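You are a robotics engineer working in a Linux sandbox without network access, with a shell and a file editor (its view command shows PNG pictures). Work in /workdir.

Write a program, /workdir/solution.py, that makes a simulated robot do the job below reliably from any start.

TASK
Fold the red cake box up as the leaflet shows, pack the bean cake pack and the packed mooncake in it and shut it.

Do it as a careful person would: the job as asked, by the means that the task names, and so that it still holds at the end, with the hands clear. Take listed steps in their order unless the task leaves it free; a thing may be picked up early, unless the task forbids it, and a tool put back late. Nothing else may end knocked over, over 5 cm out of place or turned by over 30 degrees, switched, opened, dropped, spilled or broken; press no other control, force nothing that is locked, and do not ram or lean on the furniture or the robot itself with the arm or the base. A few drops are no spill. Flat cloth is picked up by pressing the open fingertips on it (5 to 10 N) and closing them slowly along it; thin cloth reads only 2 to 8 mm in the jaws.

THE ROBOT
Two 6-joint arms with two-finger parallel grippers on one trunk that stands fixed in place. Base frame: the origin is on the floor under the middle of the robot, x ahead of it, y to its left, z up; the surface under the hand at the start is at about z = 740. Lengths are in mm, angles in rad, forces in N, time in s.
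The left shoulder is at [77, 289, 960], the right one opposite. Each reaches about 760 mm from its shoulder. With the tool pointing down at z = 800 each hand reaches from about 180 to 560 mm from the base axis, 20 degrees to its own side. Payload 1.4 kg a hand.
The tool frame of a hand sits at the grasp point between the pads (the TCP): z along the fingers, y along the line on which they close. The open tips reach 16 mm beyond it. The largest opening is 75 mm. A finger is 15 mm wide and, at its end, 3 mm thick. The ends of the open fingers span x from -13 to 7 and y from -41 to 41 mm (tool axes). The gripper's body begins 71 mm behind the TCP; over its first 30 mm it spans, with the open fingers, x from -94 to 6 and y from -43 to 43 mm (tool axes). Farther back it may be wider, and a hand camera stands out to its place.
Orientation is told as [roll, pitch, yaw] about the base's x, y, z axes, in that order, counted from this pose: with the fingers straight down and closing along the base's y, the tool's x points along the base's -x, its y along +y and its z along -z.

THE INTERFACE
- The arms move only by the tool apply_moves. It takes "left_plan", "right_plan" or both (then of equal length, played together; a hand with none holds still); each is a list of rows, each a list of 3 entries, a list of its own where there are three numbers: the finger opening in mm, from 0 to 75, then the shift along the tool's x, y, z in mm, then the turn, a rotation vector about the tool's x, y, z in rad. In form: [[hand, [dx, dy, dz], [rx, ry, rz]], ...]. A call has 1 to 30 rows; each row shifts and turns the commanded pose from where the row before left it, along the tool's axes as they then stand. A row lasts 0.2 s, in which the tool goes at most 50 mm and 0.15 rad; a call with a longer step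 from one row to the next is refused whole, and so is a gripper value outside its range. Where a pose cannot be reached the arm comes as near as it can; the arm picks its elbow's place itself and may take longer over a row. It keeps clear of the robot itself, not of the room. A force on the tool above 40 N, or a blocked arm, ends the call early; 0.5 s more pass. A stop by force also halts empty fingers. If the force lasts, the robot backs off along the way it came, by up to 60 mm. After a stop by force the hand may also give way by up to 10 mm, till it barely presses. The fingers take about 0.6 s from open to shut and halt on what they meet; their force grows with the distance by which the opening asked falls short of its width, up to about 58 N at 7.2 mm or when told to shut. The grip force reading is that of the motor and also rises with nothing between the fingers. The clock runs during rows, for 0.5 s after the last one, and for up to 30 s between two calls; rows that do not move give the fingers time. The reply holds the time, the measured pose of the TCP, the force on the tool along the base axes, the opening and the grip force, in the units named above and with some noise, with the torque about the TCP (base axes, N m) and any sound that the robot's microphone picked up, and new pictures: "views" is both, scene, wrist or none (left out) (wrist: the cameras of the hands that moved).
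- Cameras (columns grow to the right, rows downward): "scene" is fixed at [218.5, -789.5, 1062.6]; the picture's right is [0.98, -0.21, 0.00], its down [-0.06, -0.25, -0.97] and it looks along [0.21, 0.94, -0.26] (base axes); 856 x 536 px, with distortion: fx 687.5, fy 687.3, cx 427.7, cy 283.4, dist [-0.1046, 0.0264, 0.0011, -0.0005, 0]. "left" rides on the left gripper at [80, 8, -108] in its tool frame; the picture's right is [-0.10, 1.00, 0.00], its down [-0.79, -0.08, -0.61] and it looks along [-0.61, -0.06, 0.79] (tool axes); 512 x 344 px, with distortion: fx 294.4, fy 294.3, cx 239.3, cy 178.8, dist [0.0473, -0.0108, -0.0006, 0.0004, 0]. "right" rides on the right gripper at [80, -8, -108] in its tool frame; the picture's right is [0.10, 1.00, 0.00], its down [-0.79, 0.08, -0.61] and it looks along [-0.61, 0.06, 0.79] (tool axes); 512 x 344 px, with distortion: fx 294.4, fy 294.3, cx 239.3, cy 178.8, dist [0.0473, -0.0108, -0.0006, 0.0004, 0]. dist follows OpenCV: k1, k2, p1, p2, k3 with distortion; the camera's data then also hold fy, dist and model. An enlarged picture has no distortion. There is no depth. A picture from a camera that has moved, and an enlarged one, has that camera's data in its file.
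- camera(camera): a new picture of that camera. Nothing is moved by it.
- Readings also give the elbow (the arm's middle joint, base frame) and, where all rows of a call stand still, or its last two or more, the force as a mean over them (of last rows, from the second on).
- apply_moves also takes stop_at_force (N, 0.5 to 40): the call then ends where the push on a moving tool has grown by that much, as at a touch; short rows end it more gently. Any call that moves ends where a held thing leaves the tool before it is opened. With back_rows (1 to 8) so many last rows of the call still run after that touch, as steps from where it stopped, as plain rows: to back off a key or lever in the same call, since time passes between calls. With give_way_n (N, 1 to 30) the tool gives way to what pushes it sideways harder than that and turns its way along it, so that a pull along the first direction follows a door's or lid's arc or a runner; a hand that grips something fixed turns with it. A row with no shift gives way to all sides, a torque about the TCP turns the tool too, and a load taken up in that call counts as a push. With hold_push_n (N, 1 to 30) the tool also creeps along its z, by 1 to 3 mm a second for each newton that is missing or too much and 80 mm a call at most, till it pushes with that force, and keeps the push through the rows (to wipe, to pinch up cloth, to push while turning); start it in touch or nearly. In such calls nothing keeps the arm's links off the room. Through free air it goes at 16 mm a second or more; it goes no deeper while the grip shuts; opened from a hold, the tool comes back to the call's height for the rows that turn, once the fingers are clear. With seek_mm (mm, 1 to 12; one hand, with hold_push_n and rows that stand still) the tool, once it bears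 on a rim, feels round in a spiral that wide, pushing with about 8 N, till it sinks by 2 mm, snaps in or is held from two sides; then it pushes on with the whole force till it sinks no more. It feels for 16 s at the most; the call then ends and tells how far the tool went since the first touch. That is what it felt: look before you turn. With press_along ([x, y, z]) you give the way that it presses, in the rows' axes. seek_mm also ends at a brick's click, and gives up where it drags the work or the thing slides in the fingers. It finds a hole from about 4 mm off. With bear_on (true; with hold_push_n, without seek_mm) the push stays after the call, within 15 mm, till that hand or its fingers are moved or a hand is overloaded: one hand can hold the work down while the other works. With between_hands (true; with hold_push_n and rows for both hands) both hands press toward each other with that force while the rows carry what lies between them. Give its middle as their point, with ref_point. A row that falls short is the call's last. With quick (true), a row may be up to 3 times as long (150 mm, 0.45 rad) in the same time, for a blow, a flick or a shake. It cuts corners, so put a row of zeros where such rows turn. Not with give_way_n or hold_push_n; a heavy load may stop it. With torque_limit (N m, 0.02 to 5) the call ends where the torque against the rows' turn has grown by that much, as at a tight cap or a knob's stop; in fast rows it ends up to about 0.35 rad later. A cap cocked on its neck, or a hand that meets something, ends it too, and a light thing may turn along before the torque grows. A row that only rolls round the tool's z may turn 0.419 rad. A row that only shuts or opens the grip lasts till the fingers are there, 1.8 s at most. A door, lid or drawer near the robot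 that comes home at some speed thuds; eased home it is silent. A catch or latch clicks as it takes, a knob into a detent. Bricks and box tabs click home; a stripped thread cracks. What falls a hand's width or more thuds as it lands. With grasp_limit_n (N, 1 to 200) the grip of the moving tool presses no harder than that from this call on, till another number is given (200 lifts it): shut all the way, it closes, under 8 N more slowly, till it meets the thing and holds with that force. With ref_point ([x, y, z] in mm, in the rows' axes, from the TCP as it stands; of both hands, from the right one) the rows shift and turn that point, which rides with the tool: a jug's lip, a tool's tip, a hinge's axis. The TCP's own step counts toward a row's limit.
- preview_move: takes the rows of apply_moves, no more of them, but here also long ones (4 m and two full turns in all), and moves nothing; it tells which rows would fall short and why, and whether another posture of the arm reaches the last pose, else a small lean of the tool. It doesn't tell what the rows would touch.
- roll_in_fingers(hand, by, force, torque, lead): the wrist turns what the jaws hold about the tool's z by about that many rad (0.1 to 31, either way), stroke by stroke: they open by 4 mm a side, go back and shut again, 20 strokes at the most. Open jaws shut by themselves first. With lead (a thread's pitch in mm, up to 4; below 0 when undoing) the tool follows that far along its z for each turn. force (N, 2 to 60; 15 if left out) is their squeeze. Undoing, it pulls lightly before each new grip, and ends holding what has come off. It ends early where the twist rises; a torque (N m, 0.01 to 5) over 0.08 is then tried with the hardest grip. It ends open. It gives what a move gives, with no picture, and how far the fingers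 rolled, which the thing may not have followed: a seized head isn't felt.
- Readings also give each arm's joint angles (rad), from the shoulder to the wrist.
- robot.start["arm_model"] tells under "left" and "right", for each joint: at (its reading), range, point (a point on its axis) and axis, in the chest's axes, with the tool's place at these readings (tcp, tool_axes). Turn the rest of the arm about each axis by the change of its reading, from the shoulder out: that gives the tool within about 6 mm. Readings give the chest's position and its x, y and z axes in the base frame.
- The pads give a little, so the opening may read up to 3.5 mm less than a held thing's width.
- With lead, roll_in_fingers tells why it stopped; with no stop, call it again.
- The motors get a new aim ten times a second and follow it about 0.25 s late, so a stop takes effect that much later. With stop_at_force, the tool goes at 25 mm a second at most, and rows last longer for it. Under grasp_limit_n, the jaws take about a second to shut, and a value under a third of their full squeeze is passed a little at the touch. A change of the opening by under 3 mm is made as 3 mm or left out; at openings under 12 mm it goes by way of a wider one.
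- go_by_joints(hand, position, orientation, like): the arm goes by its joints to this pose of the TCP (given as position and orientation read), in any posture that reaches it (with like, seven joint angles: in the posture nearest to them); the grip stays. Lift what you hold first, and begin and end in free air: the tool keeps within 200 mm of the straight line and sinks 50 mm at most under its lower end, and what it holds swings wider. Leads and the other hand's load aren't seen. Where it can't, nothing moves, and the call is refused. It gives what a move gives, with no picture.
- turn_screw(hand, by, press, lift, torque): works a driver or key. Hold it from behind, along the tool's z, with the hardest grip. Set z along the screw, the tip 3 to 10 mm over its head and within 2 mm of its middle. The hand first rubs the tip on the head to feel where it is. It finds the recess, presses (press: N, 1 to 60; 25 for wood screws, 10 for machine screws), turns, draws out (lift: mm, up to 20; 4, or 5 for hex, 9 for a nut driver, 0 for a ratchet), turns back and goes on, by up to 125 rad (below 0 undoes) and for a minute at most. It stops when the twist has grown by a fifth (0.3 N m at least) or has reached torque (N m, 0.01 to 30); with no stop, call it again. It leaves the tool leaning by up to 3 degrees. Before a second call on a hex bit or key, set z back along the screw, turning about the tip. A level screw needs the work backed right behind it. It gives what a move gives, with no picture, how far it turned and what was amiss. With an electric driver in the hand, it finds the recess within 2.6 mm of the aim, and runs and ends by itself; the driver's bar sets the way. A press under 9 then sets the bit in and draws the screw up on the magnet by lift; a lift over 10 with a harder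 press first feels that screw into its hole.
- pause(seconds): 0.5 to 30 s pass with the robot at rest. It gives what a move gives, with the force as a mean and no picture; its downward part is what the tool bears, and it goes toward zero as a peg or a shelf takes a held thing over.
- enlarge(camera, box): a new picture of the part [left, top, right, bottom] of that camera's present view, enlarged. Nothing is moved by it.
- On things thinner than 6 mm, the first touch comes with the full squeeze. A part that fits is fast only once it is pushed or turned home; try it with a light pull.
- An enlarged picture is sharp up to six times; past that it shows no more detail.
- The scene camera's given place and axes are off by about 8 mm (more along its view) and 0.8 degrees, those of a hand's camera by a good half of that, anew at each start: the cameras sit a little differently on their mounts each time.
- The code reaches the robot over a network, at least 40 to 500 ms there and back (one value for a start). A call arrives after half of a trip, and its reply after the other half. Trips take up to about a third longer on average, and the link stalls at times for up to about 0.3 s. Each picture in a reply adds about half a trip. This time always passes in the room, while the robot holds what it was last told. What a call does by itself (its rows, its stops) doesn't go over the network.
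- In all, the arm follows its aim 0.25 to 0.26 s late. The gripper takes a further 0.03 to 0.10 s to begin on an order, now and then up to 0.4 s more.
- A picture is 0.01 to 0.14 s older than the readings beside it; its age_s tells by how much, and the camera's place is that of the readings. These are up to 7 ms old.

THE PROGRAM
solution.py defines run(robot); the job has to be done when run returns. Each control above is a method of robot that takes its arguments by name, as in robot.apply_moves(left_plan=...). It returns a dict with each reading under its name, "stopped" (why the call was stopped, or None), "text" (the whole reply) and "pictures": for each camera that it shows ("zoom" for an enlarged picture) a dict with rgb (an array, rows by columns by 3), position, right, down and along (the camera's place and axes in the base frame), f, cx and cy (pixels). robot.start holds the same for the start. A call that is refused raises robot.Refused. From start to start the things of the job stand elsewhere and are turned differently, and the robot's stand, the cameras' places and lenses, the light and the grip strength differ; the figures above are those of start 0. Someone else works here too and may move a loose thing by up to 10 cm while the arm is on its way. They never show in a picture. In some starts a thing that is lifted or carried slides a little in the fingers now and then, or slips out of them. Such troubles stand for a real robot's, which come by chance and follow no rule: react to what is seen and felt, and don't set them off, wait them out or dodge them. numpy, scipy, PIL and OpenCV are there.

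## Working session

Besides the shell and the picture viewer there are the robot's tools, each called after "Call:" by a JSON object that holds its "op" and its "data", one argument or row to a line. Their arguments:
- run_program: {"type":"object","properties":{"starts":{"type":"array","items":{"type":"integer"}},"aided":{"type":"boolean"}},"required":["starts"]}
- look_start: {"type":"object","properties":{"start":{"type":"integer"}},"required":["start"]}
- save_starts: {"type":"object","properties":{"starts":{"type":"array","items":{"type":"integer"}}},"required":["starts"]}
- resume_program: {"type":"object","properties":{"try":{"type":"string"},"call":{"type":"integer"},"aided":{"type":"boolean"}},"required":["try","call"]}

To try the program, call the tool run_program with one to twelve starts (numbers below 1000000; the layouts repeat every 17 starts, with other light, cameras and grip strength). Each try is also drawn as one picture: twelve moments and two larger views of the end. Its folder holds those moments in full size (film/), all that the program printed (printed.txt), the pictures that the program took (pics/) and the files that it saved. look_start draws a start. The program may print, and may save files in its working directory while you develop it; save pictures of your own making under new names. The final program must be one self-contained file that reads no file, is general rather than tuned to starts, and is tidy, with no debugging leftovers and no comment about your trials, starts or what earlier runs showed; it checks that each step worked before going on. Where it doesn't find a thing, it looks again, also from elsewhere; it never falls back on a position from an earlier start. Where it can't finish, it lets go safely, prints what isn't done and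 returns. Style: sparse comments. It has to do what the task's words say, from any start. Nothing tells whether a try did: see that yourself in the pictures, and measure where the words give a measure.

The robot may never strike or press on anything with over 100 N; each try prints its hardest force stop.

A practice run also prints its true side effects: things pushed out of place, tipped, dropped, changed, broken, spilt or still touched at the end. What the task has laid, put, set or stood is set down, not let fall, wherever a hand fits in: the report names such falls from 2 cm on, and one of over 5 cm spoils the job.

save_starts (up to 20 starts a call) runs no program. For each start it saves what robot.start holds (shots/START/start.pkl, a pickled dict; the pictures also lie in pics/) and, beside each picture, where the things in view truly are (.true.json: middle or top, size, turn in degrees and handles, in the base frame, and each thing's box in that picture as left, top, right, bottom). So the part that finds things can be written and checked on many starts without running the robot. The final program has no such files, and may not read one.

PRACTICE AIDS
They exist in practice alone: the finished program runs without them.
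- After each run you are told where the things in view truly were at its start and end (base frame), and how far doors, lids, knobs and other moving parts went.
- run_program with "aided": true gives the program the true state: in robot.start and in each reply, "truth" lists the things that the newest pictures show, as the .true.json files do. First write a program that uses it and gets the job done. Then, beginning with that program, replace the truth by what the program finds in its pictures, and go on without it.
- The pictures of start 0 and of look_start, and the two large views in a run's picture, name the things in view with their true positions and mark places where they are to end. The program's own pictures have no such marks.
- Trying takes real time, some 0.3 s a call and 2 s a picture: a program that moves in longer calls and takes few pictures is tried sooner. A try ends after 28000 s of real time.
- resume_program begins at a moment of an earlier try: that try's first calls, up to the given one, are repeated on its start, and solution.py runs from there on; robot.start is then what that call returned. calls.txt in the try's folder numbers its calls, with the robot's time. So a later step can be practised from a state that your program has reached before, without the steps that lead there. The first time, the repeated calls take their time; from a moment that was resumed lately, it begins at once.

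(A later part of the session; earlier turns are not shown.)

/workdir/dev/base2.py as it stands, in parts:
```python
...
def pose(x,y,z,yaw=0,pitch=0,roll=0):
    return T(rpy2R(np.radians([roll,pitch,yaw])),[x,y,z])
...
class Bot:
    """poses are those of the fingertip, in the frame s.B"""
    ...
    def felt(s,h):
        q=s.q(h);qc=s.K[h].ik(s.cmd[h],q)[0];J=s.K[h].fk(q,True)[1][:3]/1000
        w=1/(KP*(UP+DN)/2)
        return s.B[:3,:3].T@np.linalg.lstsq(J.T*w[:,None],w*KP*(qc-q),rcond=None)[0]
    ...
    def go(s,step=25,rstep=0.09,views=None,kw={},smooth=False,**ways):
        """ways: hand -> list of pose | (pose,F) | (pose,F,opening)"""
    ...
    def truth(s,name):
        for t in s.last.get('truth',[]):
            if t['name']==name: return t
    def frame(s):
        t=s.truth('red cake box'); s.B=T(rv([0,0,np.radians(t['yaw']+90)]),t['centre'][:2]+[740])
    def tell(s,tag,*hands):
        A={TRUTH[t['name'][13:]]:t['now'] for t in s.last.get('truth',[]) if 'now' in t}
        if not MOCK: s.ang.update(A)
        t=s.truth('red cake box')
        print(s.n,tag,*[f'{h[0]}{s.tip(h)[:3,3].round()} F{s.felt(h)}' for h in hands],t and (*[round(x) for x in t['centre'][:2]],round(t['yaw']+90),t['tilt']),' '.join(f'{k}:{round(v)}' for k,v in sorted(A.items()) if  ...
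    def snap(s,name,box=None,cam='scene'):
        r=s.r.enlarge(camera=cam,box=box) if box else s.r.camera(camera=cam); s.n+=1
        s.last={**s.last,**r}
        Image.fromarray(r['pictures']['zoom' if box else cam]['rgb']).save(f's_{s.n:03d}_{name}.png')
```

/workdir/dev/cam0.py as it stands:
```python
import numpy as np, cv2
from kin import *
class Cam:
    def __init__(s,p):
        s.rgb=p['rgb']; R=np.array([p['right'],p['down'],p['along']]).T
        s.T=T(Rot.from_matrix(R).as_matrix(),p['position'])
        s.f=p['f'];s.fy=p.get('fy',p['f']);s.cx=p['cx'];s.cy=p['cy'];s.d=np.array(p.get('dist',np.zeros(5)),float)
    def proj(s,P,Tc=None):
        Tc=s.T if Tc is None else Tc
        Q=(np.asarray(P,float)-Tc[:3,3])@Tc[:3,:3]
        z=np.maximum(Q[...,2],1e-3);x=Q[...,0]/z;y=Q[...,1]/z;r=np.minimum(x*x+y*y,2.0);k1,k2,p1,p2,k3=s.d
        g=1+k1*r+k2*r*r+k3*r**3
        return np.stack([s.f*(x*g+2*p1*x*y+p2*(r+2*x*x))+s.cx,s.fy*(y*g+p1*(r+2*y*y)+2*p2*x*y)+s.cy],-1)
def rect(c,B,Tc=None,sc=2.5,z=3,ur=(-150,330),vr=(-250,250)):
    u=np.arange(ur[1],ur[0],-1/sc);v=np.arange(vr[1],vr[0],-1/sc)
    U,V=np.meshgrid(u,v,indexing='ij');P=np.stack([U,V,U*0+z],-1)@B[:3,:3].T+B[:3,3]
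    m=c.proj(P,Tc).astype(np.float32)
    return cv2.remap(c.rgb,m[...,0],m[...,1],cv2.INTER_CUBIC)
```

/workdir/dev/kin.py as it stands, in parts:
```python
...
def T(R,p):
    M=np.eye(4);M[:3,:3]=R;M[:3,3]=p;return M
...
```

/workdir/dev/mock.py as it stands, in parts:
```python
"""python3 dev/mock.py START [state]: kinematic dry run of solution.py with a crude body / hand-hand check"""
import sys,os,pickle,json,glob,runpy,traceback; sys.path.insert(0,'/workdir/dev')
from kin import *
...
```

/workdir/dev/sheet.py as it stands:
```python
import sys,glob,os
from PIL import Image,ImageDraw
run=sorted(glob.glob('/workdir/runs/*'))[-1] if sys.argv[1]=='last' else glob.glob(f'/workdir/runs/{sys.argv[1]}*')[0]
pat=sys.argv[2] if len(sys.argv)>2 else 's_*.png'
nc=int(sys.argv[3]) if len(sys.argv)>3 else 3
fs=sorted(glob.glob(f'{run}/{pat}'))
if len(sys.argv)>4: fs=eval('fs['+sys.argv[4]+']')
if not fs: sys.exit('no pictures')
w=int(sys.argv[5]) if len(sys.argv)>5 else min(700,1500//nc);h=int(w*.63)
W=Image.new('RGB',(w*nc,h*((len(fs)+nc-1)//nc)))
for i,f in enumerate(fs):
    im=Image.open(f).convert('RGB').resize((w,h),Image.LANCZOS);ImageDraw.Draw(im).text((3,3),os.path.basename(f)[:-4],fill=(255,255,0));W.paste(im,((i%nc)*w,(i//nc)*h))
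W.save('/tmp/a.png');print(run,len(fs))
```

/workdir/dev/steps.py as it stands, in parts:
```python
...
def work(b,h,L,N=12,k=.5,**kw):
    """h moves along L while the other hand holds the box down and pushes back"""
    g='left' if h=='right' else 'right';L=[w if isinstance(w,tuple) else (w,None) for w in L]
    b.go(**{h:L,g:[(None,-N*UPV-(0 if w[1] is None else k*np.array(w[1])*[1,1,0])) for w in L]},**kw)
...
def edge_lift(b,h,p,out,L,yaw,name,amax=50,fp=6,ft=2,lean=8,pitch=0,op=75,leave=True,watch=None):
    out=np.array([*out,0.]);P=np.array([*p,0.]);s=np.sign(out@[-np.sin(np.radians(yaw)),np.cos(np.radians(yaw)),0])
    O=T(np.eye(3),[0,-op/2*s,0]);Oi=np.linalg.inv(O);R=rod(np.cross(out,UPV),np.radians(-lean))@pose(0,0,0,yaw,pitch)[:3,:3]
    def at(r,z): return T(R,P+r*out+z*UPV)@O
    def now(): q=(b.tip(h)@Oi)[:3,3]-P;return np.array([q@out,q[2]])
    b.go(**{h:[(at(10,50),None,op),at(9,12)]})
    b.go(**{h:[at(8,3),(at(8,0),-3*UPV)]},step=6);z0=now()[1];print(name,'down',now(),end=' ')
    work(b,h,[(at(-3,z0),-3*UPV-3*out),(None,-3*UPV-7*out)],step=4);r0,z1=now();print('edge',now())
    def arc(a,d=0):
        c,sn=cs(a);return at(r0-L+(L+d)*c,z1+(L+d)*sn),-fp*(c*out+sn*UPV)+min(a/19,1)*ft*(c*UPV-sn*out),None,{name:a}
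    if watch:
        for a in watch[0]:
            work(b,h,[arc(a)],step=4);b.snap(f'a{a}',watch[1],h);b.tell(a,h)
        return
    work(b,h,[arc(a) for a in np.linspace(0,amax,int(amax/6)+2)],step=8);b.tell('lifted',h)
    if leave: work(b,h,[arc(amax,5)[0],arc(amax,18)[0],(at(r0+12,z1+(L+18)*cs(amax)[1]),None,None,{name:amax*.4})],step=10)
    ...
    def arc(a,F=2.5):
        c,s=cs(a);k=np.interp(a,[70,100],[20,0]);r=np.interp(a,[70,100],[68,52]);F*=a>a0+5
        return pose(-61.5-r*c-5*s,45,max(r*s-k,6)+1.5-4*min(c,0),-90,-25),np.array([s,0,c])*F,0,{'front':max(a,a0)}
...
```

Call:
{"op": "resume_program", "data": {
  "try": "034_start11",
  "call": 14,
  "aided": true
}}

```text
start 11: the program ran to its end; ended at 72 s after 23 calls; force stops 0; side effects: gift is still touched; picture: runs/035_start11/film.png
truly, at the start (base frame, mm): red cake box middle [298.0, -2.0, 741.0], turned -90.0 degrees; bean cake pack middle [460.0, -225.0, 750.0], turned -129.0 degrees; red cake box inside top [302.0, -2.0, 743.0], turned -90.0 degrees; packed mooncake middle [354.0, -341.0, 751.0], turned 140.0 degrees; red cake box left inner wall middle [296.0, 195.0, 741.0], turned to 0.0 degrees (shut 90.0, open 0.0); red cake box right inner wall middle [299.0, -198.0, 741.0], turned to 0.0 degrees (shut 90.0, open 0.0); red cake box right wall top middle [299.0, -161.0, 741.0], turned to 0.0 degrees (shut 90.0, open 0.0); red cake box left wall top middle [296.0, 158.0, 741.0], turned to 0.0 degrees (shut 90.0, open 0.0); red cake box right outer wall middle [298.0, -124.0, 741.0], turned to 0.0 degrees (shut 90.0, open 0.0); red cake box right back ear middle [393.0, -113.0, 741.0], turned to 0.0 degrees (shut 90.0, open 0.0); red cake box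 left outer wall middle [297.0, 121.0, 741.0], turned to 0.0 degrees (shut 90.0, open 0.0); red cake box right front ear middle [204.0, -115.0, 741.0], turned to -0.0 degrees (shut 90.0, open 0.0); red cake box left back ear middle [391.0, 112.0, 741.0], turned to 0.0 degrees (shut 90.0, open 0.0); red cake box left front ear middle [202.0, 110.0, 741.0], turned to -0.0 degrees (shut 90.0, open 0.0); red cake box right lid wing middle [488.0, -103.0, 741.0], turned to 0.0 degrees (shut 90.0, open 0.0); red cake box left lid wing middle [487.0, 102.0, 741.0], turned to 0.0 degrees (shut 90.0, open 0.0)
truly, at the end (base frame, mm): red cake box middle [375.0, 3.0, 741.0], turned -92.0 degrees; bean cake pack middle [460.0, -225.0, 750.0], turned -129.0 degrees; red cake box inside top [379.0, 3.0, 743.0], turned -92.0 degrees; packed mooncake middle [354.0, -341.0, 751.0], turned 140.0 degrees; red cake box back wall middle [467.0, 0.0, 757.0], turned to 27.1 degrees (shut 90.0, open 0.0); red cake box front wall middle [280.0, 6.0, 742.0], turned to 0.5 degrees (shut 90.0, open 0.0); red cake box right outer wall middle [371.0, -120.0, 742.0], turned to 0.0 degrees (shut 90.0, open 0.0); red cake box left front ear middle [285.0, 118.0, 742.0], turned to 0.0 degrees (shut 90.0, open 0.0); red cake box right back ear middle [462.0, -113.0, 756.0], turned to 0.0 degrees (shut 90.0, open 0.0); red cake box left outer wall middle [379.0, 125.0, 742.0], turned to 0.0 degrees (shut 90.0, open 0.0); red cake box right wall top middle [370.0, -157.0, 742.0], turned to 0.0 degrees (shut 90.0, open 0.0); red cake box left wall top middle [380.0, 162.0, 742.0], turned to -0.0 degrees (shut 90.0, open 0.0); red cake box left back ear middle [469.0, 112.0, 756.0], turned to 0.0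 degrees (shut 90.0, open 0.0); red cake box right front ear middle [277.0, -107.0, 742.0], turned to 0.1 degrees (shut 90.0, open 0.0); red cake box lid middle [551.0, -3.0, 799.0], turned to -0.6 degrees (shut 90.0, open 0.0); red cake box right lid wing middle [548.0, -105.0, 800.0], turned to 0.1 degrees (shut 90.0, open 0.0)
truly, parts that move: red cake box left inner wall turns from 90 (shut) to 0 (open) degrees: 0 at the start, 0 to 0 on the way, -0 at the end; red cake box right inner wall turns from 90 (shut) to 0 (open) degrees: 0 at the start, 0 to 0 on the way, -0 at the end; red cake box right wall top turns from 90 (shut) to 0 (open) degrees: 0 at the start, 0 to 0 on the way, 0 at the end; red cake box left wall top turns from 90 (shut) to 0 (open) degrees: 0 at the start, 0 to 0 on the way, -0 at the end; red cake box right outer wall turns from 90 (shut) to 0 (open) degrees: 0 at the start, 0 to 0.1 on the way, 0 at the end; red cake box right back ear turns from 90 (shut) to 0 (open) degrees: 0 at the start, 0 to 0 on the way, 0 at the end; red cake box left outer wall turns from 90 (shut) to 0 (open) degrees: 0 at the start, 0 to 0 on the way, 0 at the end; red cake box right front ear turns from 90 (shut) to 0 (open) degrees: -0 at the start, -0 to 0.1 on the way, 0.1 at the end
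front down [8.5 2.9] edge [-1.8  3.8]
21 0 l[-87.  50.   9.] F[ 6.3 -0.6  1.3] (374, 3, -1, 0) back:27
23 4 l[-87.  50.  11.] F[ 5.1 -0.5  6.4] (374, 3, -1, 0) back:27
25 8 l[-87.  50.  15.] F[ 5.1 -0.3  6.8] (374, 3, -1, 0) back:27 front:5
27 12 l[-52.  35.  34.] F[ 1.1 -0.1  2. ] (375, 3, -2, 0) back:27
29 16 l[-48.  31.  42.] F[-0.   0.6  3.3] (375, 3, -2, 0) back:27
31 20 l[-44.  30.  47.] F[-0.7  1.   4.1] (375, 3, -2, 0) back:27
33 25 l[-42.  31.  51.] F[-1.3  1.   4.7] (375, 3, -2, 0) back:27
35 30 l[-39.  32.  56.] F[-0.7  0.6  2.9] (375, 3, -2, 0) back:27
37 36 l[-38.  35.  59.] F[-1.4  0.6  3.9] (375, 3, -2, 0) back:27
```

```bash
cd /workdir; python3 dev/sheet.py last 's_*.png' 3 '0:6' 420
```

```text
/workdir/runs/035_start11 6
```

View /tmp/a.png

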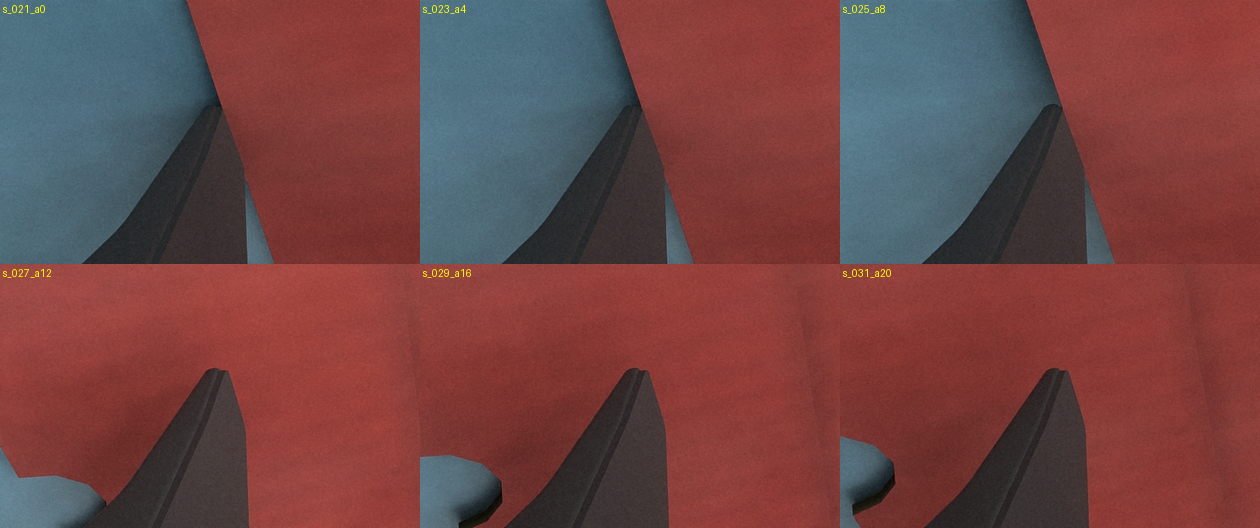

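```bash
cd /workdir; cat > solution.py <<'E'
import sys; sys.path.insert(0,'/workdir/dev')
from steps import *
def run(robot):
    b=Bot(robot,'a1')
    H3=lambda z:pose(33,-10,z,0,-5,30)
    b.go(left=(pose(-95,45,90,-90,-10),None,75),right=H3(50))
    b.go(right=[H3(5),(None,[0,0,-12])],step=10,views='scene')
    for yaw,pi,le in [(-102,-8,8),(-90,0,6),(-102,-3,6),(-78,-8,8),(-78,5,8),(-102,-15,8)]*2:
        print(yaw,pi,le,end=' ')
        edge_lift(b,'left',(-129.3,45),(-1,0),68,yaw,'front',amax=17,fp=6,ft=2,pitch=pi,lean=le); b.frame()
E
sed -i "s/print('edge',now())/print('edge',now(),end=' ')/" dev/steps.py
python3 dev/mock.py 11 a1
```

```text
!! run:10 edge_l:22 work:8 | body-cam 0
!! run:10 edge_l:29 work:8 | body-cam 1, j5-fore -1
calls 62 time 101
```

Call:
{"op": "resume_program", "data": {
  "try": "034_start11",
  "call": 14,
  "aided": true
}}

```text
start 11: the program ran to its end; ended at 164 s after 62 calls; force stops 0; side effects: gift is still touched; picture: runs/036_start11/film.png
truly, at the start (base frame, mm): red cake box middle [298.0, -2.0, 741.0], turned -90.0 degrees; bean cake pack middle [460.0, -225.0, 750.0], turned -129.0 degrees; red cake box inside top [302.0, -2.0, 743.0], turned -90.0 degrees; packed mooncake middle [354.0, -341.0, 751.0], turned 140.0 degrees; red cake box left inner wall middle [296.0, 195.0, 741.0], turned to 0.0 degrees (shut 90.0, open 0.0); red cake box right inner wall middle [299.0, -198.0, 741.0], turned to 0.0 degrees (shut 90.0, open 0.0); red cake box right wall top middle [299.0, -161.0, 741.0], turned to 0.0 degrees (shut 90.0, open 0.0); red cake box left wall top middle [296.0, 158.0, 741.0], turned to 0.0 degrees (shut 90.0, open 0.0); red cake box right outer wall middle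 [298.0, -124.0, 741.0], turned to 0.0 degrees (shut 90.0, open 0.0); red cake box right back ear middle [393.0, -113.0, 741.0], turned to 0.0 degrees (shut 90.0, open 0.0); red cake box left outer wall middle [297.0, 121.0, 741.0], turned to 0.0 degrees (shut 90.0, open 0.0); red cake box right front ear middle [204.0, -115.0, 741.0], turned to -0.0 degrees (shut 90.0, open 0.0); red cake box left back ear middle [391.0, 112.0, 741.0], turned to 0.0 degrees (shut 90.0, open 0.0); red cake box left front ear middle [202.0, 110.0, 741.0], turned to -0.0 degrees (shut 90.0, open 0.0); red cake box right lid wing middle [488.0, -103.0, 741.0], turned to 0.0 degrees (shut 90.0, open 0.0); red cake box left lid wing middle [487.0, 102.0, 741.0], turned to 0.0 degrees (shut 90.0, open 0.0)
truly, at the end (base frame, mm): red cake box middle [400.0, 2.0, 741.0], turned -105.0 degrees; bean cake pack middle [460.0, -225.0, 750.0], turned -129.0 degrees; red cake box inside top [404.0, 1.0, 743.0], turned -105.0 degrees; red cake box front wall middle [308.0, 27.0, 742.0], turned to 0.4 degrees (shut 90.0, open 0.0); red cake box left front ear middle [338.0, 135.0, 742.0], turned to 0.0 degrees (shut 90.0, open 0.0); red cake box back wall middle [489.0, -21.0, 757.0], turned to 27.4 degrees (shut 90.0, open 0.0); red cake box right outer wall middle [369.0, -116.0, 742.0], turned to 0.0 degrees (shut 90.0, open 0.0); red cake box right back ear middle [459.0, -130.0, 757.0], turned to 0.0 degrees (shut 90.0, open 0.0); red cake box left outer wall middle [432.0, 121.0, 742.0], turned to 0.0 degrees (shut 90.0, open 0.0); red cake box right wall top middle [359.0, -152.0, 742.0], turned to -0.0 degrees (shut 90.0, open 0.0); red cake box right front ear middle [280.0, -82.0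, 742.0], turned to 0.1 degrees (shut 90.0, open 0.0); red cake box left back ear middle [517.0, 88.0, 757.0], turned to 0.0 degrees (shut 90.0, open 0.0); red cake box left wall top middle [442.0, 157.0, 742.0], turned to -0.0 degrees (shut 90.0, open 0.0); red cake box lid middle [570.0, -43.0, 800.0], turned to -0.6 degrees (shut 90.0, open 0.0); red cake box right inner wall middle [349.0, -188.0, 742.0], turned to -0.0 degrees (shut 90.0, open 0.0); red cake box left inner wall middle [451.0, 192.0, 742.0], turned to -0.0 degrees (shut 90.0, open 0.0)
truly, parts that move: red cake box left inner wall turns from 90 (shut) to 0 (open) degrees: 0 at the start, 0 to 0 on the way, -0 at the end; red cake box right inner wall turns from 90 (shut) to 0 (open) degrees: 0 at the start, 0 to 0 on the way, -0 at the end; red cake box right wall top turns from 90 (shut) to 0 (open) degrees: 0 at the start, 0 to 0 on the way, -0 at the end; red cake box left wall top turns from 90 (shut) to 0 (open) degrees: 0 at the start, 0 to 0 on the way, -0 at the end; red cake box right outer wall turns from 90 (shut) to 0 (open) degrees: 0 at the start, 0 to 0 on the way, 0 at the end; red cake box right back ear turns from 90 (shut) to 0 (open) degrees: 0 at the start, 0 to 0 on the way, 0 at the end; red cake box left outer wall turns from 90 (shut) to 0 (open) degrees: 0 at the start, 0 to 0 on the way, 0 at the end; red cake box right front ear turns from 90 (shut) to 0 (open) degrees: -0 at the start, -0 to 0.1 on the way, 0.1 at the end
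-102 -8 8 front down [8.7 2. ] edge [-0.6  2.4] 20 lifted l[-60.  30.  39.] F[ 1.7 -0.3  1.2] (373, 3, -1, 0) back:27
-90 0 6 front down [10.6  0.8] edge [-1.8  1.4] 25 lifted l[-60.  39.  32.] F[ 2.2 -0.3  1.1] (378, 3, -3, 0) back:27
-102 -3 6 front down [10.2  0.7] edge [-1.1  1.1] 30 lifted l[-52.  25.  38.] F[ 0.8 -0.   0.8] (382, 3, -6, 0) back:27
-78 -8 8 front down [9.2 2.4] edge [0.5 2.7] 35 lifted l[-55.  42.  41.] F[1.2 0.1 1.7] (383, 3, -6, 0) back:27
-78 5 8 front down [9.7 0.9] edge [-1.2  1.2] 40 lifted l[-54.  43.  38.] F[2.  0.  0.2] (386, 3, -8, 0) back:27
-102 -15 8 front down [10.3  2.9] edge [-3.   3.4] 45 lifted l[-50.  25.  47.] F[ 1.9  0.  -0.2] (390, 3, -10, 0) back:27
-102 -8 8 front down [10.5  1.2] edge [0.  1.7] 50 lifted l[-52.  26.  42.] F[1.1 0.2 2. ] (393, 3, -11, 0) back:27
-90 0 6 front down [10.5  0.2] edge [-0.4  0.3] 55 lifted l[-51.  34.  38.] F[1.3 0.1 1.1] (395, 3, -12, 0) back:27
-102 -3 6 front down [ 9.8 -0.1] edge [1.1 0.6] 60 lifted l[-54.  26.  41.] F[1.4 0.1 0.9] (396, 3, -13, 0) back:27
-78 -8 8 front down [9.9 2. ] edge [0.5 2.8] 65 lifted l[-51.  41.  44.] F[0.6 0.5 3.1] (396, 3, -13, 0) back:27
-78 5 8 front down [9.5 0.3] edge [1.  0.8] 70 lifted l[-56.  46.  34.] F[ 1.1 -0.3  3.1] (398, 3, -14, 0) back:27
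-102 -15 8 front down [8.9 2.3] edge [-1.2  3.2] 75 lifted l[-45.  26.  49.] F[1.5 0.3 0.5] (400, 2, -15, 0) back:27
```

```bash
cd /workdir; python3 - <<'E'
s=open('dev/steps.py').read()
s=s.replace("""            work(b,h,[arc(a)],step=4);b.snap(f'a{a}',watch[1],h);b.tell(a,h)
        return
""","""            work(b,h,[arc(a)],step=4,N=15,k=.6);r,z=now();t=b.truth('red cake box front wall');c=b.truth('red cake box');print(f"\\n  {a}: {t and t['now']} r{r-r0:.1f} z{z-z1:.1f} F{b.felt(h)} R{b.last[h+'_force']} {c['centre'][0]},{c['yaw']}",end='')
            if r<r0-15: break
        work(b,h,[arc(a,5)[0],arc(a,18)[0]]);print()
        return
""")
open('dev/steps.py','w').write(s)
E
cat > solution.py <<'E'
import sys; sys.path.insert(0,'/workdir/dev')
from steps import *
def run(robot):
    b=Bot(robot,'a1')
    H3=lambda z:pose(38,0,z,0,-5,30)
    b.go(left=(pose(-95,45,90,-90,-10),None,75),right=H3(50))
    b.go(right=[H3(5),(None,[0,0,-12])],step=10,views='scene')
    for yaw,pi,le,fp,v in [(-95,-4,6,6,45),(-95,-4,6,10,45),(-95,-4,6,8,70)]:
        print(yaw,pi,le,fp,end=' ')
        edge_lift(b,'left',(-129.3,v),(-1,0),68,yaw,'front',amax=17,fp=fp,ft=2,pitch=pi,lean=le,watch=([0,2,4,6,8,10,12,14,17,20],)); b.frame()
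E
python3 dev/mock.py 11 a1
```

```text
!! run:10 edge_l:27 work:8 | j5-fore 4
calls 44 time 46
```

Call:
{"op": "resume_program", "data": {
  "try": "034_start11",
  "call": 14,
  "aided": true
}}

```text
start 11: the program ran to its end; ended at 97 s after 38 calls; force stops 0; side effects: gift is still touched; picture: runs/037_start11/film.png
truly, at the start (base frame, mm): red cake box middle [298.0, -2.0, 741.0], turned -90.0 degrees; bean cake pack middle [460.0, -225.0, 750.0], turned -129.0 degrees; red cake box inside top [302.0, -2.0, 743.0], turned -90.0 degrees; packed mooncake middle [354.0, -341.0, 751.0], turned 140.0 degrees; red cake box left inner wall middle [296.0, 195.0, 741.0], turned to 0.0 degrees (shut 90.0, open 0.0); red cake box right inner wall middle [299.0, -198.0, 741.0], turned to 0.0 degrees (shut 90.0, open 0.0); red cake box right wall top middle [299.0, -161.0, 741.0], turned to 0.0 degrees (shut 90.0, open 0.0); red cake box left wall top middle [296.0, 158.0, 741.0], turned to 0.0 degrees (shut 90.0, open 0.0); red cake box right outer wall middle [298.0, -124.0, 741.0], turned to 0.0 degrees (shut 90.0, open 0.0); red cake box right back ear middle [393.0, -113.0, 741.0], turned to 0.0 degrees (shut 90.0, open 0.0); red cake box left outer wall middle [297.0, 121.0, 741.0], turned to 0.0 degrees (shut 90.0, open 0.0); red cake box right front ear middle [204.0, -115.0, 741.0], turned to -0.0 degrees (shut 90.0, open 0.0); red cake box left back ear middle [391.0, 112.0, 741.0], turned to 0.0 degrees (shut 90.0, open 0.0); red cake box left front ear middle [202.0, 110.0, 741.0], turned to -0.0 degrees (shut 90.0, open 0.0); red cake box right lid wing middle [488.0, -103.0, 741.0], turned to 0.0 degrees (shut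 90.0, open 0.0); red cake box left lid wing middle [487.0, 102.0, 741.0], turned to 0.0 degrees (shut 90.0, open 0.0)
truly, at the end (base frame, mm): red cake box middle [381.0, 3.0, 741.0], turned -95.0 degrees; bean cake pack middle [460.0, -225.0, 750.0], turned -129.0 degrees; red cake box inside top [385.0, 3.0, 743.0], turned -95.0 degrees; red cake box left front ear middle [297.0, 124.0, 742.0], turned to 0.0 degrees (shut 90.0, open 0.0); red cake box back wall middle [472.0, -5.0, 757.0], turned to 27.3 degrees (shut 90.0, open 0.0); red cake box front wall middle [286.0, 12.0, 742.0], turned to 0.3 degrees (shut 90.0, open 0.0); red cake box right outer wall middle [370.0, -119.0, 742.0], turned to 0.0 degrees (shut 90.0, open 0.0); red cake box right back ear middle [461.0, -117.0, 757.0], turned to 0.0 degrees (shut 90.0, open 0.0); red cake box left outer wall middle [392.0, 125.0, 742.0], turned to 0.0 degrees (shut 90.0, open 0.0); red cake box left back ear middle [481.0, 107.0, 756.0], turned to 0.0 degrees (shut 90.0, open 0.0); red cake box left wall top middle [395.0, 162.0, 742.0], turned to -0.0 degrees (shut 90.0, open 0.0); red cake box right wall top middle [367.0, -156.0, 742.0], turned to 0.0 degrees (shut 90.0, open 0.0); red cake box lid middle [556.0, -13.0, 800.0], turned to -0.6 degrees (shut 90.0, open 0.0); red cake box right front ear middle [277.0, -100.0, 742.0], turned to 0.1 degrees (shut 90.0, open 0.0); red cake box left inner wall middle [399.0, 199.0, 742.0], turned to -0.0 degrees (shut 90.0, open 0.0); red cake box right lid wing middle [547.0, -115.0, 800.0], turned to 0.1 degrees (shut 90.0, open 0.0)
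truly, parts that move: red cake box left inner wall turns from 90 (shut) to 0 (open) degrees: 0 at the start, 0 to 0 on the way, -0 at the end; red cake box right inner wall turns from 90 (shut) to 0 (open) degrees: 0 at the start, 0 to 0 on the way, 0 at the end; red cake box right wall top turns from 90 (shut) to 0 (open) degrees: 0 at the start, 0 to 0 on the way, 0 at the end; red cake box left wall top turns from 90 (shut) to 0 (open) degrees: 0 at the start, 0 to 0 on the way, -0 at the end; red cake box right outer wall turns from 90 (shut) to 0 (open) degrees: 0 at the start, 0 to 0 on the way, 0 at the end; red cake box right back ear turns from 90 (shut) to 0 (open) degrees: 0 at the start, 0 to 0 on the way, 0 at the end; red cake box left outer wall turns from 90 (shut) to 0 (open) degrees: 0 at the start, 0 to 0 on the way, 0 at the end; red cake box right front ear turns from 90 (shut) to 0 (open) degrees: -0 at the start, -0 to 0.1 on the way, 0.1 at the end
-95 -4 6 6 front down [9.5 1.2] edge [-1.3  1.9] 
  0: 0.1 r0.3 z0.4 F[ 6.1 -0.4 -0.7] R[-4.2, -0.3, 0.8] 372.0,-90.0
  2: 0.0 r-0.2 z0.7 F[ 5.4 -0.6  3.3] R[-4.6, 0.2, -1.9] 372.0,-90.0
  4: 0.8 r-0.5 z1.9 F[ 5.1 -0.8  5.1] R[-5.1, 0.9, -2.2] 372.0,-90.0
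  6: 2.7 r-0.3 z3.7 F[ 5.1 -0.6  5.7] R[-5.0, 0.1, -2.0] 372.0,-90.0
  8: 3.6 r-0.7 z5.1 F[ 5.  -0.6  6.2] R[-6.0, 1.7, -2.7] 372.0,-90.0
  10: 5.8 r-1.0 z7.5 F[ 5.2 -0.5  5.4] R[-6.0, 1.1, -2.5] 372.0,-90.0
  12: 7.5 r-1.4 z9.6 F[ 5.5 -0.5  4.8] R[-8.0, 2.0, -2.9] 372.0,-90.0
  14: 0.1 r-32.2 z22.4 F[ 1.7 -0.3  1.2] R[0.5, -0.2, -0.7] 372.0,-90.0
-95 -4 6 10 front down [9.2 1.1] edge [-2.6  1.7] 
  0: 0.0 r-4.5 z0.6 F[ 9.5 -0.8 -0. ] R[-7.6, 1.0, -0.7] 378.0,-93.0
  2: 0.1 r-4.8 z1.2 F[ 8.8 -1.1  3.4] R[-8.5, 2.1, -1.7] 378.0,-93.0
  4: 0.5 r-4.9 z1.6 F[ 8.5 -1.   4.2] R[-8.1, 2.0, -2.2] 378.0,-93.0
  6: 1.6 r-5.2 z3.2 F[ 8.6 -0.9  4. ] R[-8.3, 2.0, -1.7] 378.0,-93.0
  8: 3.3 r-5.1 z5.3 F[ 8.4 -0.9  4.9] R[-8.9, 0.9, -2.4] 378.0,-93.0
  10: 4.8 r-5.5 z7.0 F[ 8.2 -0.9  5.2] R[-8.1, 0.9, -2.0] 378.0,-93.0
  12: 6.4 r-5.6 z8.9 F[ 8.1 -0.9  5.5] R[-7.7, 1.5, -1.9] 378.0,-93.0
  14: 7.8 r-6.1 z10.4 F[ 7.9 -0.8  6.5] R[-8.6, 1.8, -3.1] 378.0,-93.0
  17: -0.0 r-50.9 z24.9 F[ 1.5 -0.1  2.9] R[0.7, -0.1, -1.7] 378.0,-93.0
-95 -4 6 8 front down [9.  0.7] edge [-2.1  1.2] 
  0: 0.0 r-1.4 z0.3 F[ 7.7 -0.7  0.3] R[-6.8, 1.6, -1.0] 381.0,-95.0
  2: 0.3 r-1.8 z1.3 F[ 7.  -1.1  4. ] R[-7.4, 1.8, -2.2] 381.0,-95.0
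  4: 1.6 r-2.1 z3.0 F[ 7.1 -1.1  3.8] R[-4.8, -0.7, -1.8] 381.0,-95.0
  6: 3.3 r-2.1 z4.7 F[ 7.  -1.1  4.2] R[-6.3, 1.5, -2.6] 381.0,-95.0
  8: 5.1 r-2.5 z6.9 F[ 7.  -1.   4.2] R[-5.9, 0.8, -2.2] 381.0,-95.0
  10: 6.4 r-2.5 z8.9 F[ 7.  -1.   4.4] R[-7.1, 0.8, -1.9] 381.0,-95.0
  12: 0.3 r-42.1 z20.4 F[1.3 0.1 3. ] R[-0.3, -1.3, -1.0] 381.0,-95.0
```

```bash
cd /workdir; python3 - <<'E'
import pickle,sys;sys.path.insert(0,'dev')
from cam0 import *
st=pickle.load(open('shots/11/start.pkl','rb'));c=Cam(st['pictures']['scene']);print(c.T[:3,3],c.proj([[240,48,745],[310,48,745],[400,0,745]]))
s=open('dev/steps.py').read()
s=s.replace("            if r<r0-15: break\n","            if len(watch)>1 and a>=watch[2]: b.snap(f'a{a}',*watch[1])\n            if r<r0-15: break\n")
open('dev/steps.py','w').write(s)
p=c.proj([[270,48,755]])[0].round();box=[int(p[0]-60),int(p[1]-38),int(p[0]+60),int(p[1]+38)]
s=open('solution.py').read()
s=s.replace("[(-95,-4,6,6,45),(-95,-4,6,10,45),(-95,-4,6,8,70)]","[(-95,-4,6,6,45)]").replace("([0,2,4,6,8,10,12,14,17,20],)",f"([0,4,8,10,11,12,12.5,13,13.5,14,15,17,20],({box},),11)")
open('solution.py','w').write(s)
E
```

```text
[   2.8 1138.  1233.8] [[491.97201468 365.61759549]
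 [453.64260364 360.74805714]
 [414.76934367 345.22184508]]
```

Call:
{"op": "resume_program", "data": {
  "try": "034_start11",
  "call": 14,
  "aided": true
}}

```text
start 11: the program ran to its end; ended at 70 s after 18 calls; force stops 0; side effects: gift is still touched; picture: runs/038_start11/film.png
truly, at the start (base frame, mm): red cake box middle [298.0, -2.0, 741.0], turned -90.0 degrees; bean cake pack middle [460.0, -225.0, 750.0], turned -129.0 degrees; red cake box inside top [302.0, -2.0, 743.0], turned -90.0 degrees; packed mooncake middle [354.0, -341.0, 751.0], turned 140.0 degrees; red cake box left inner wall middle [296.0, 195.0, 741.0], turned to 0.0 degrees (shut 90.0, open 0.0); red cake box right inner wall middle [299.0, -198.0, 741.0], turned to 0.0 degrees (shut 90.0, open 0.0); red cake box right wall top middle [299.0, -161.0, 741.0], turned to 0.0 degrees (shut 90.0, open 0.0); red cake box left wall top middle [296.0, 158.0, 741.0], turned to 0.0 degrees (shut 90.0, open 0.0); red cake box right outer wall middle [298.0, -124.0, 741.0], turned to 0.0 degrees (shut 90.0, open 0.0); red cake box right back ear middle [393.0, -113.0, 741.0], turned to 0.0 degrees (shut 90.0, open 0.0); red cake box left outer wall middle [297.0, 121.0, 741.0], turned to 0.0 degrees (shut 90.0, open 0.0); red cake box right front ear middle [204.0, -115.0, 741.0], turned to -0.0 degrees (shut 90.0, open 0.0); red cake box left back ear middle [391.0, 112.0, 741.0], turned to 0.0 degrees (shut 90.0, open 0.0); red cake box left front ear middle [202.0, 110.0, 741.0], turned to -0.0 degrees (shut 90.0, open 0.0); red cake box right lid wing middle [488.0, -103.0, 741.0], turned to 0.0 degrees (shut 90.0, open 0.0); red cake box left lid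 wing middle [487.0, 102.0, 741.0], turned to 0.0 degrees (shut 90.0, open 0.0)
truly, at the end (base frame, mm): red cake box middle [372.0, 3.0, 741.0], turned -91.0 degrees; bean cake pack middle [460.0, -225.0, 750.0], turned -129.0 degrees; red cake box inside top [376.0, 3.0, 743.0], turned -91.0 degrees; red cake box front wall middle [277.0, 4.0, 742.0], turned to 0.1 degrees (shut 90.0, open 0.0); red cake box back wall middle [464.0, 2.0, 757.0], turned to 27.1 degrees (shut 90.0, open 0.0); red cake box left front ear middle [279.0, 116.0, 742.0], turned to 0.0 degrees (shut 90.0, open 0.0); red cake box right outer wall middle [371.0, -120.0, 742.0], turned to 0.0 degrees (shut 90.0, open 0.0); red cake box right back ear middle [462.0, -111.0, 756.0], turned to 0.0 degrees (shut 90.0, open 0.0); red cake box left outer wall middle [374.0, 125.0, 742.0], turned to 0.0 degrees (shut 90.0, open 0.0); red cake box left back ear middle [464.0, 114.0, 756.0], turned to 0.0 degrees (shut 90.0, open 0.0); red cake box lid middle [548.0, 1.0, 799.0], turned to -0.6 degrees (shut 90.0, open 0.0); red cake box right wall top middle [371.0, -157.0, 742.0], turned to 0.0 degrees (shut 90.0, open 0.0); red cake box left wall top middle [374.0, 163.0, 742.0], turned to -0.0 degrees (shut 90.0, open 0.0); red cake box right front ear middle [277.0, -109.0, 742.0], turned to 0.1 degrees (shut 90.0, open 0.0); red cake box right lid wing middle [548.0, -101.0, 799.0], turned to 0.1 degrees (shut 90.0, open 0.0); red cake box left inner wall middle [374.0, 199.0, 742.0], turned to -0.0 degrees (shut 90.0, open 0.0)
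truly, parts that move: red cake box left inner wall turns from 90 (shut) to 0 (open) degrees: 0 at the start, 0 to 0 on the way, -0 at the end; red cake box right inner wall turns from 90 (shut) to 0 (open) degrees: 0 at the start, 0 to 0 on the way, 0 at the end; red cake box right wall top turns from 90 (shut) to 0 (open) degrees: 0 at the start, 0 to 0 on the way, 0 at the end; red cake box left wall top turns from 90 (shut) to 0 (open) degrees: 0 at the start, 0 to 0 on the way, -0 at the end; red cake box right outer wall turns from 90 (shut) to 0 (open) degrees: 0 at the start, 0 to 0 on the way, 0 at the end; red cake box right back ear turns from 90 (shut) to 0 (open) degrees: 0 at the start, 0 to 0 on the way, 0 at the end; red cake box left outer wall turns from 90 (shut) to 0 (open) degrees: 0 at the start, 0 to 0 on the way, 0 at the end; red cake box right front ear turns from 90 (shut) to 0 (open) degrees: -0 at the start, -0 to 0.1 on the way, 0.1 at the end
-95 -4 6 6 front down [9.5 1.2] edge [-1.3  1.9] 
  0: 0.1 r0.3 z0.4 F[ 6.1 -0.4 -0.7] R[-4.2, -0.3, 0.8] 372.0,-90.0
  4: 0.8 r-0.3 z1.6 F[ 5.1 -0.7  5.2] R[-5.3, 1.3, -1.9] 372.0,-90.0
  8: 4.2 r-0.5 z5.5 F[ 5.1 -0.6  6. ] R[-5.2, 1.5, -2.0] 372.0,-90.0
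  10: 5.4 r-0.7 z7.1 F[ 5.2 -0.5  5.9] R[-5.5, 0.5, -2.7] 372.0,-90.0
  11: 5.8 r-0.9 z7.5 F[ 5.2 -0.4  5.6] R[-6.4, 0.8, -2.8] 372.0,-90.0
  12: 7.5 r-1.2 z9.6 F[ 5.5 -0.4  5.1] R[-6.4, 0.7, -2.5] 372.0,-90.0
  12.5: 7.5 r-1.3 z9.7 F[ 5.4 -0.4  5.4] R[-5.9, 0.0, -2.4] 372.0,-90.0
  13: 0.1 r-28.1 z15.8 F[ 1.1 -0.4  3.5] R[-0.8, -0.9, -1.0] 372.0,-91.0
```

```bash
cd /workdir; python3 dev/sheet.py last 's_*.png' 2 '-4:' 600
```

```text
/workdir/runs/038_start11 4
```

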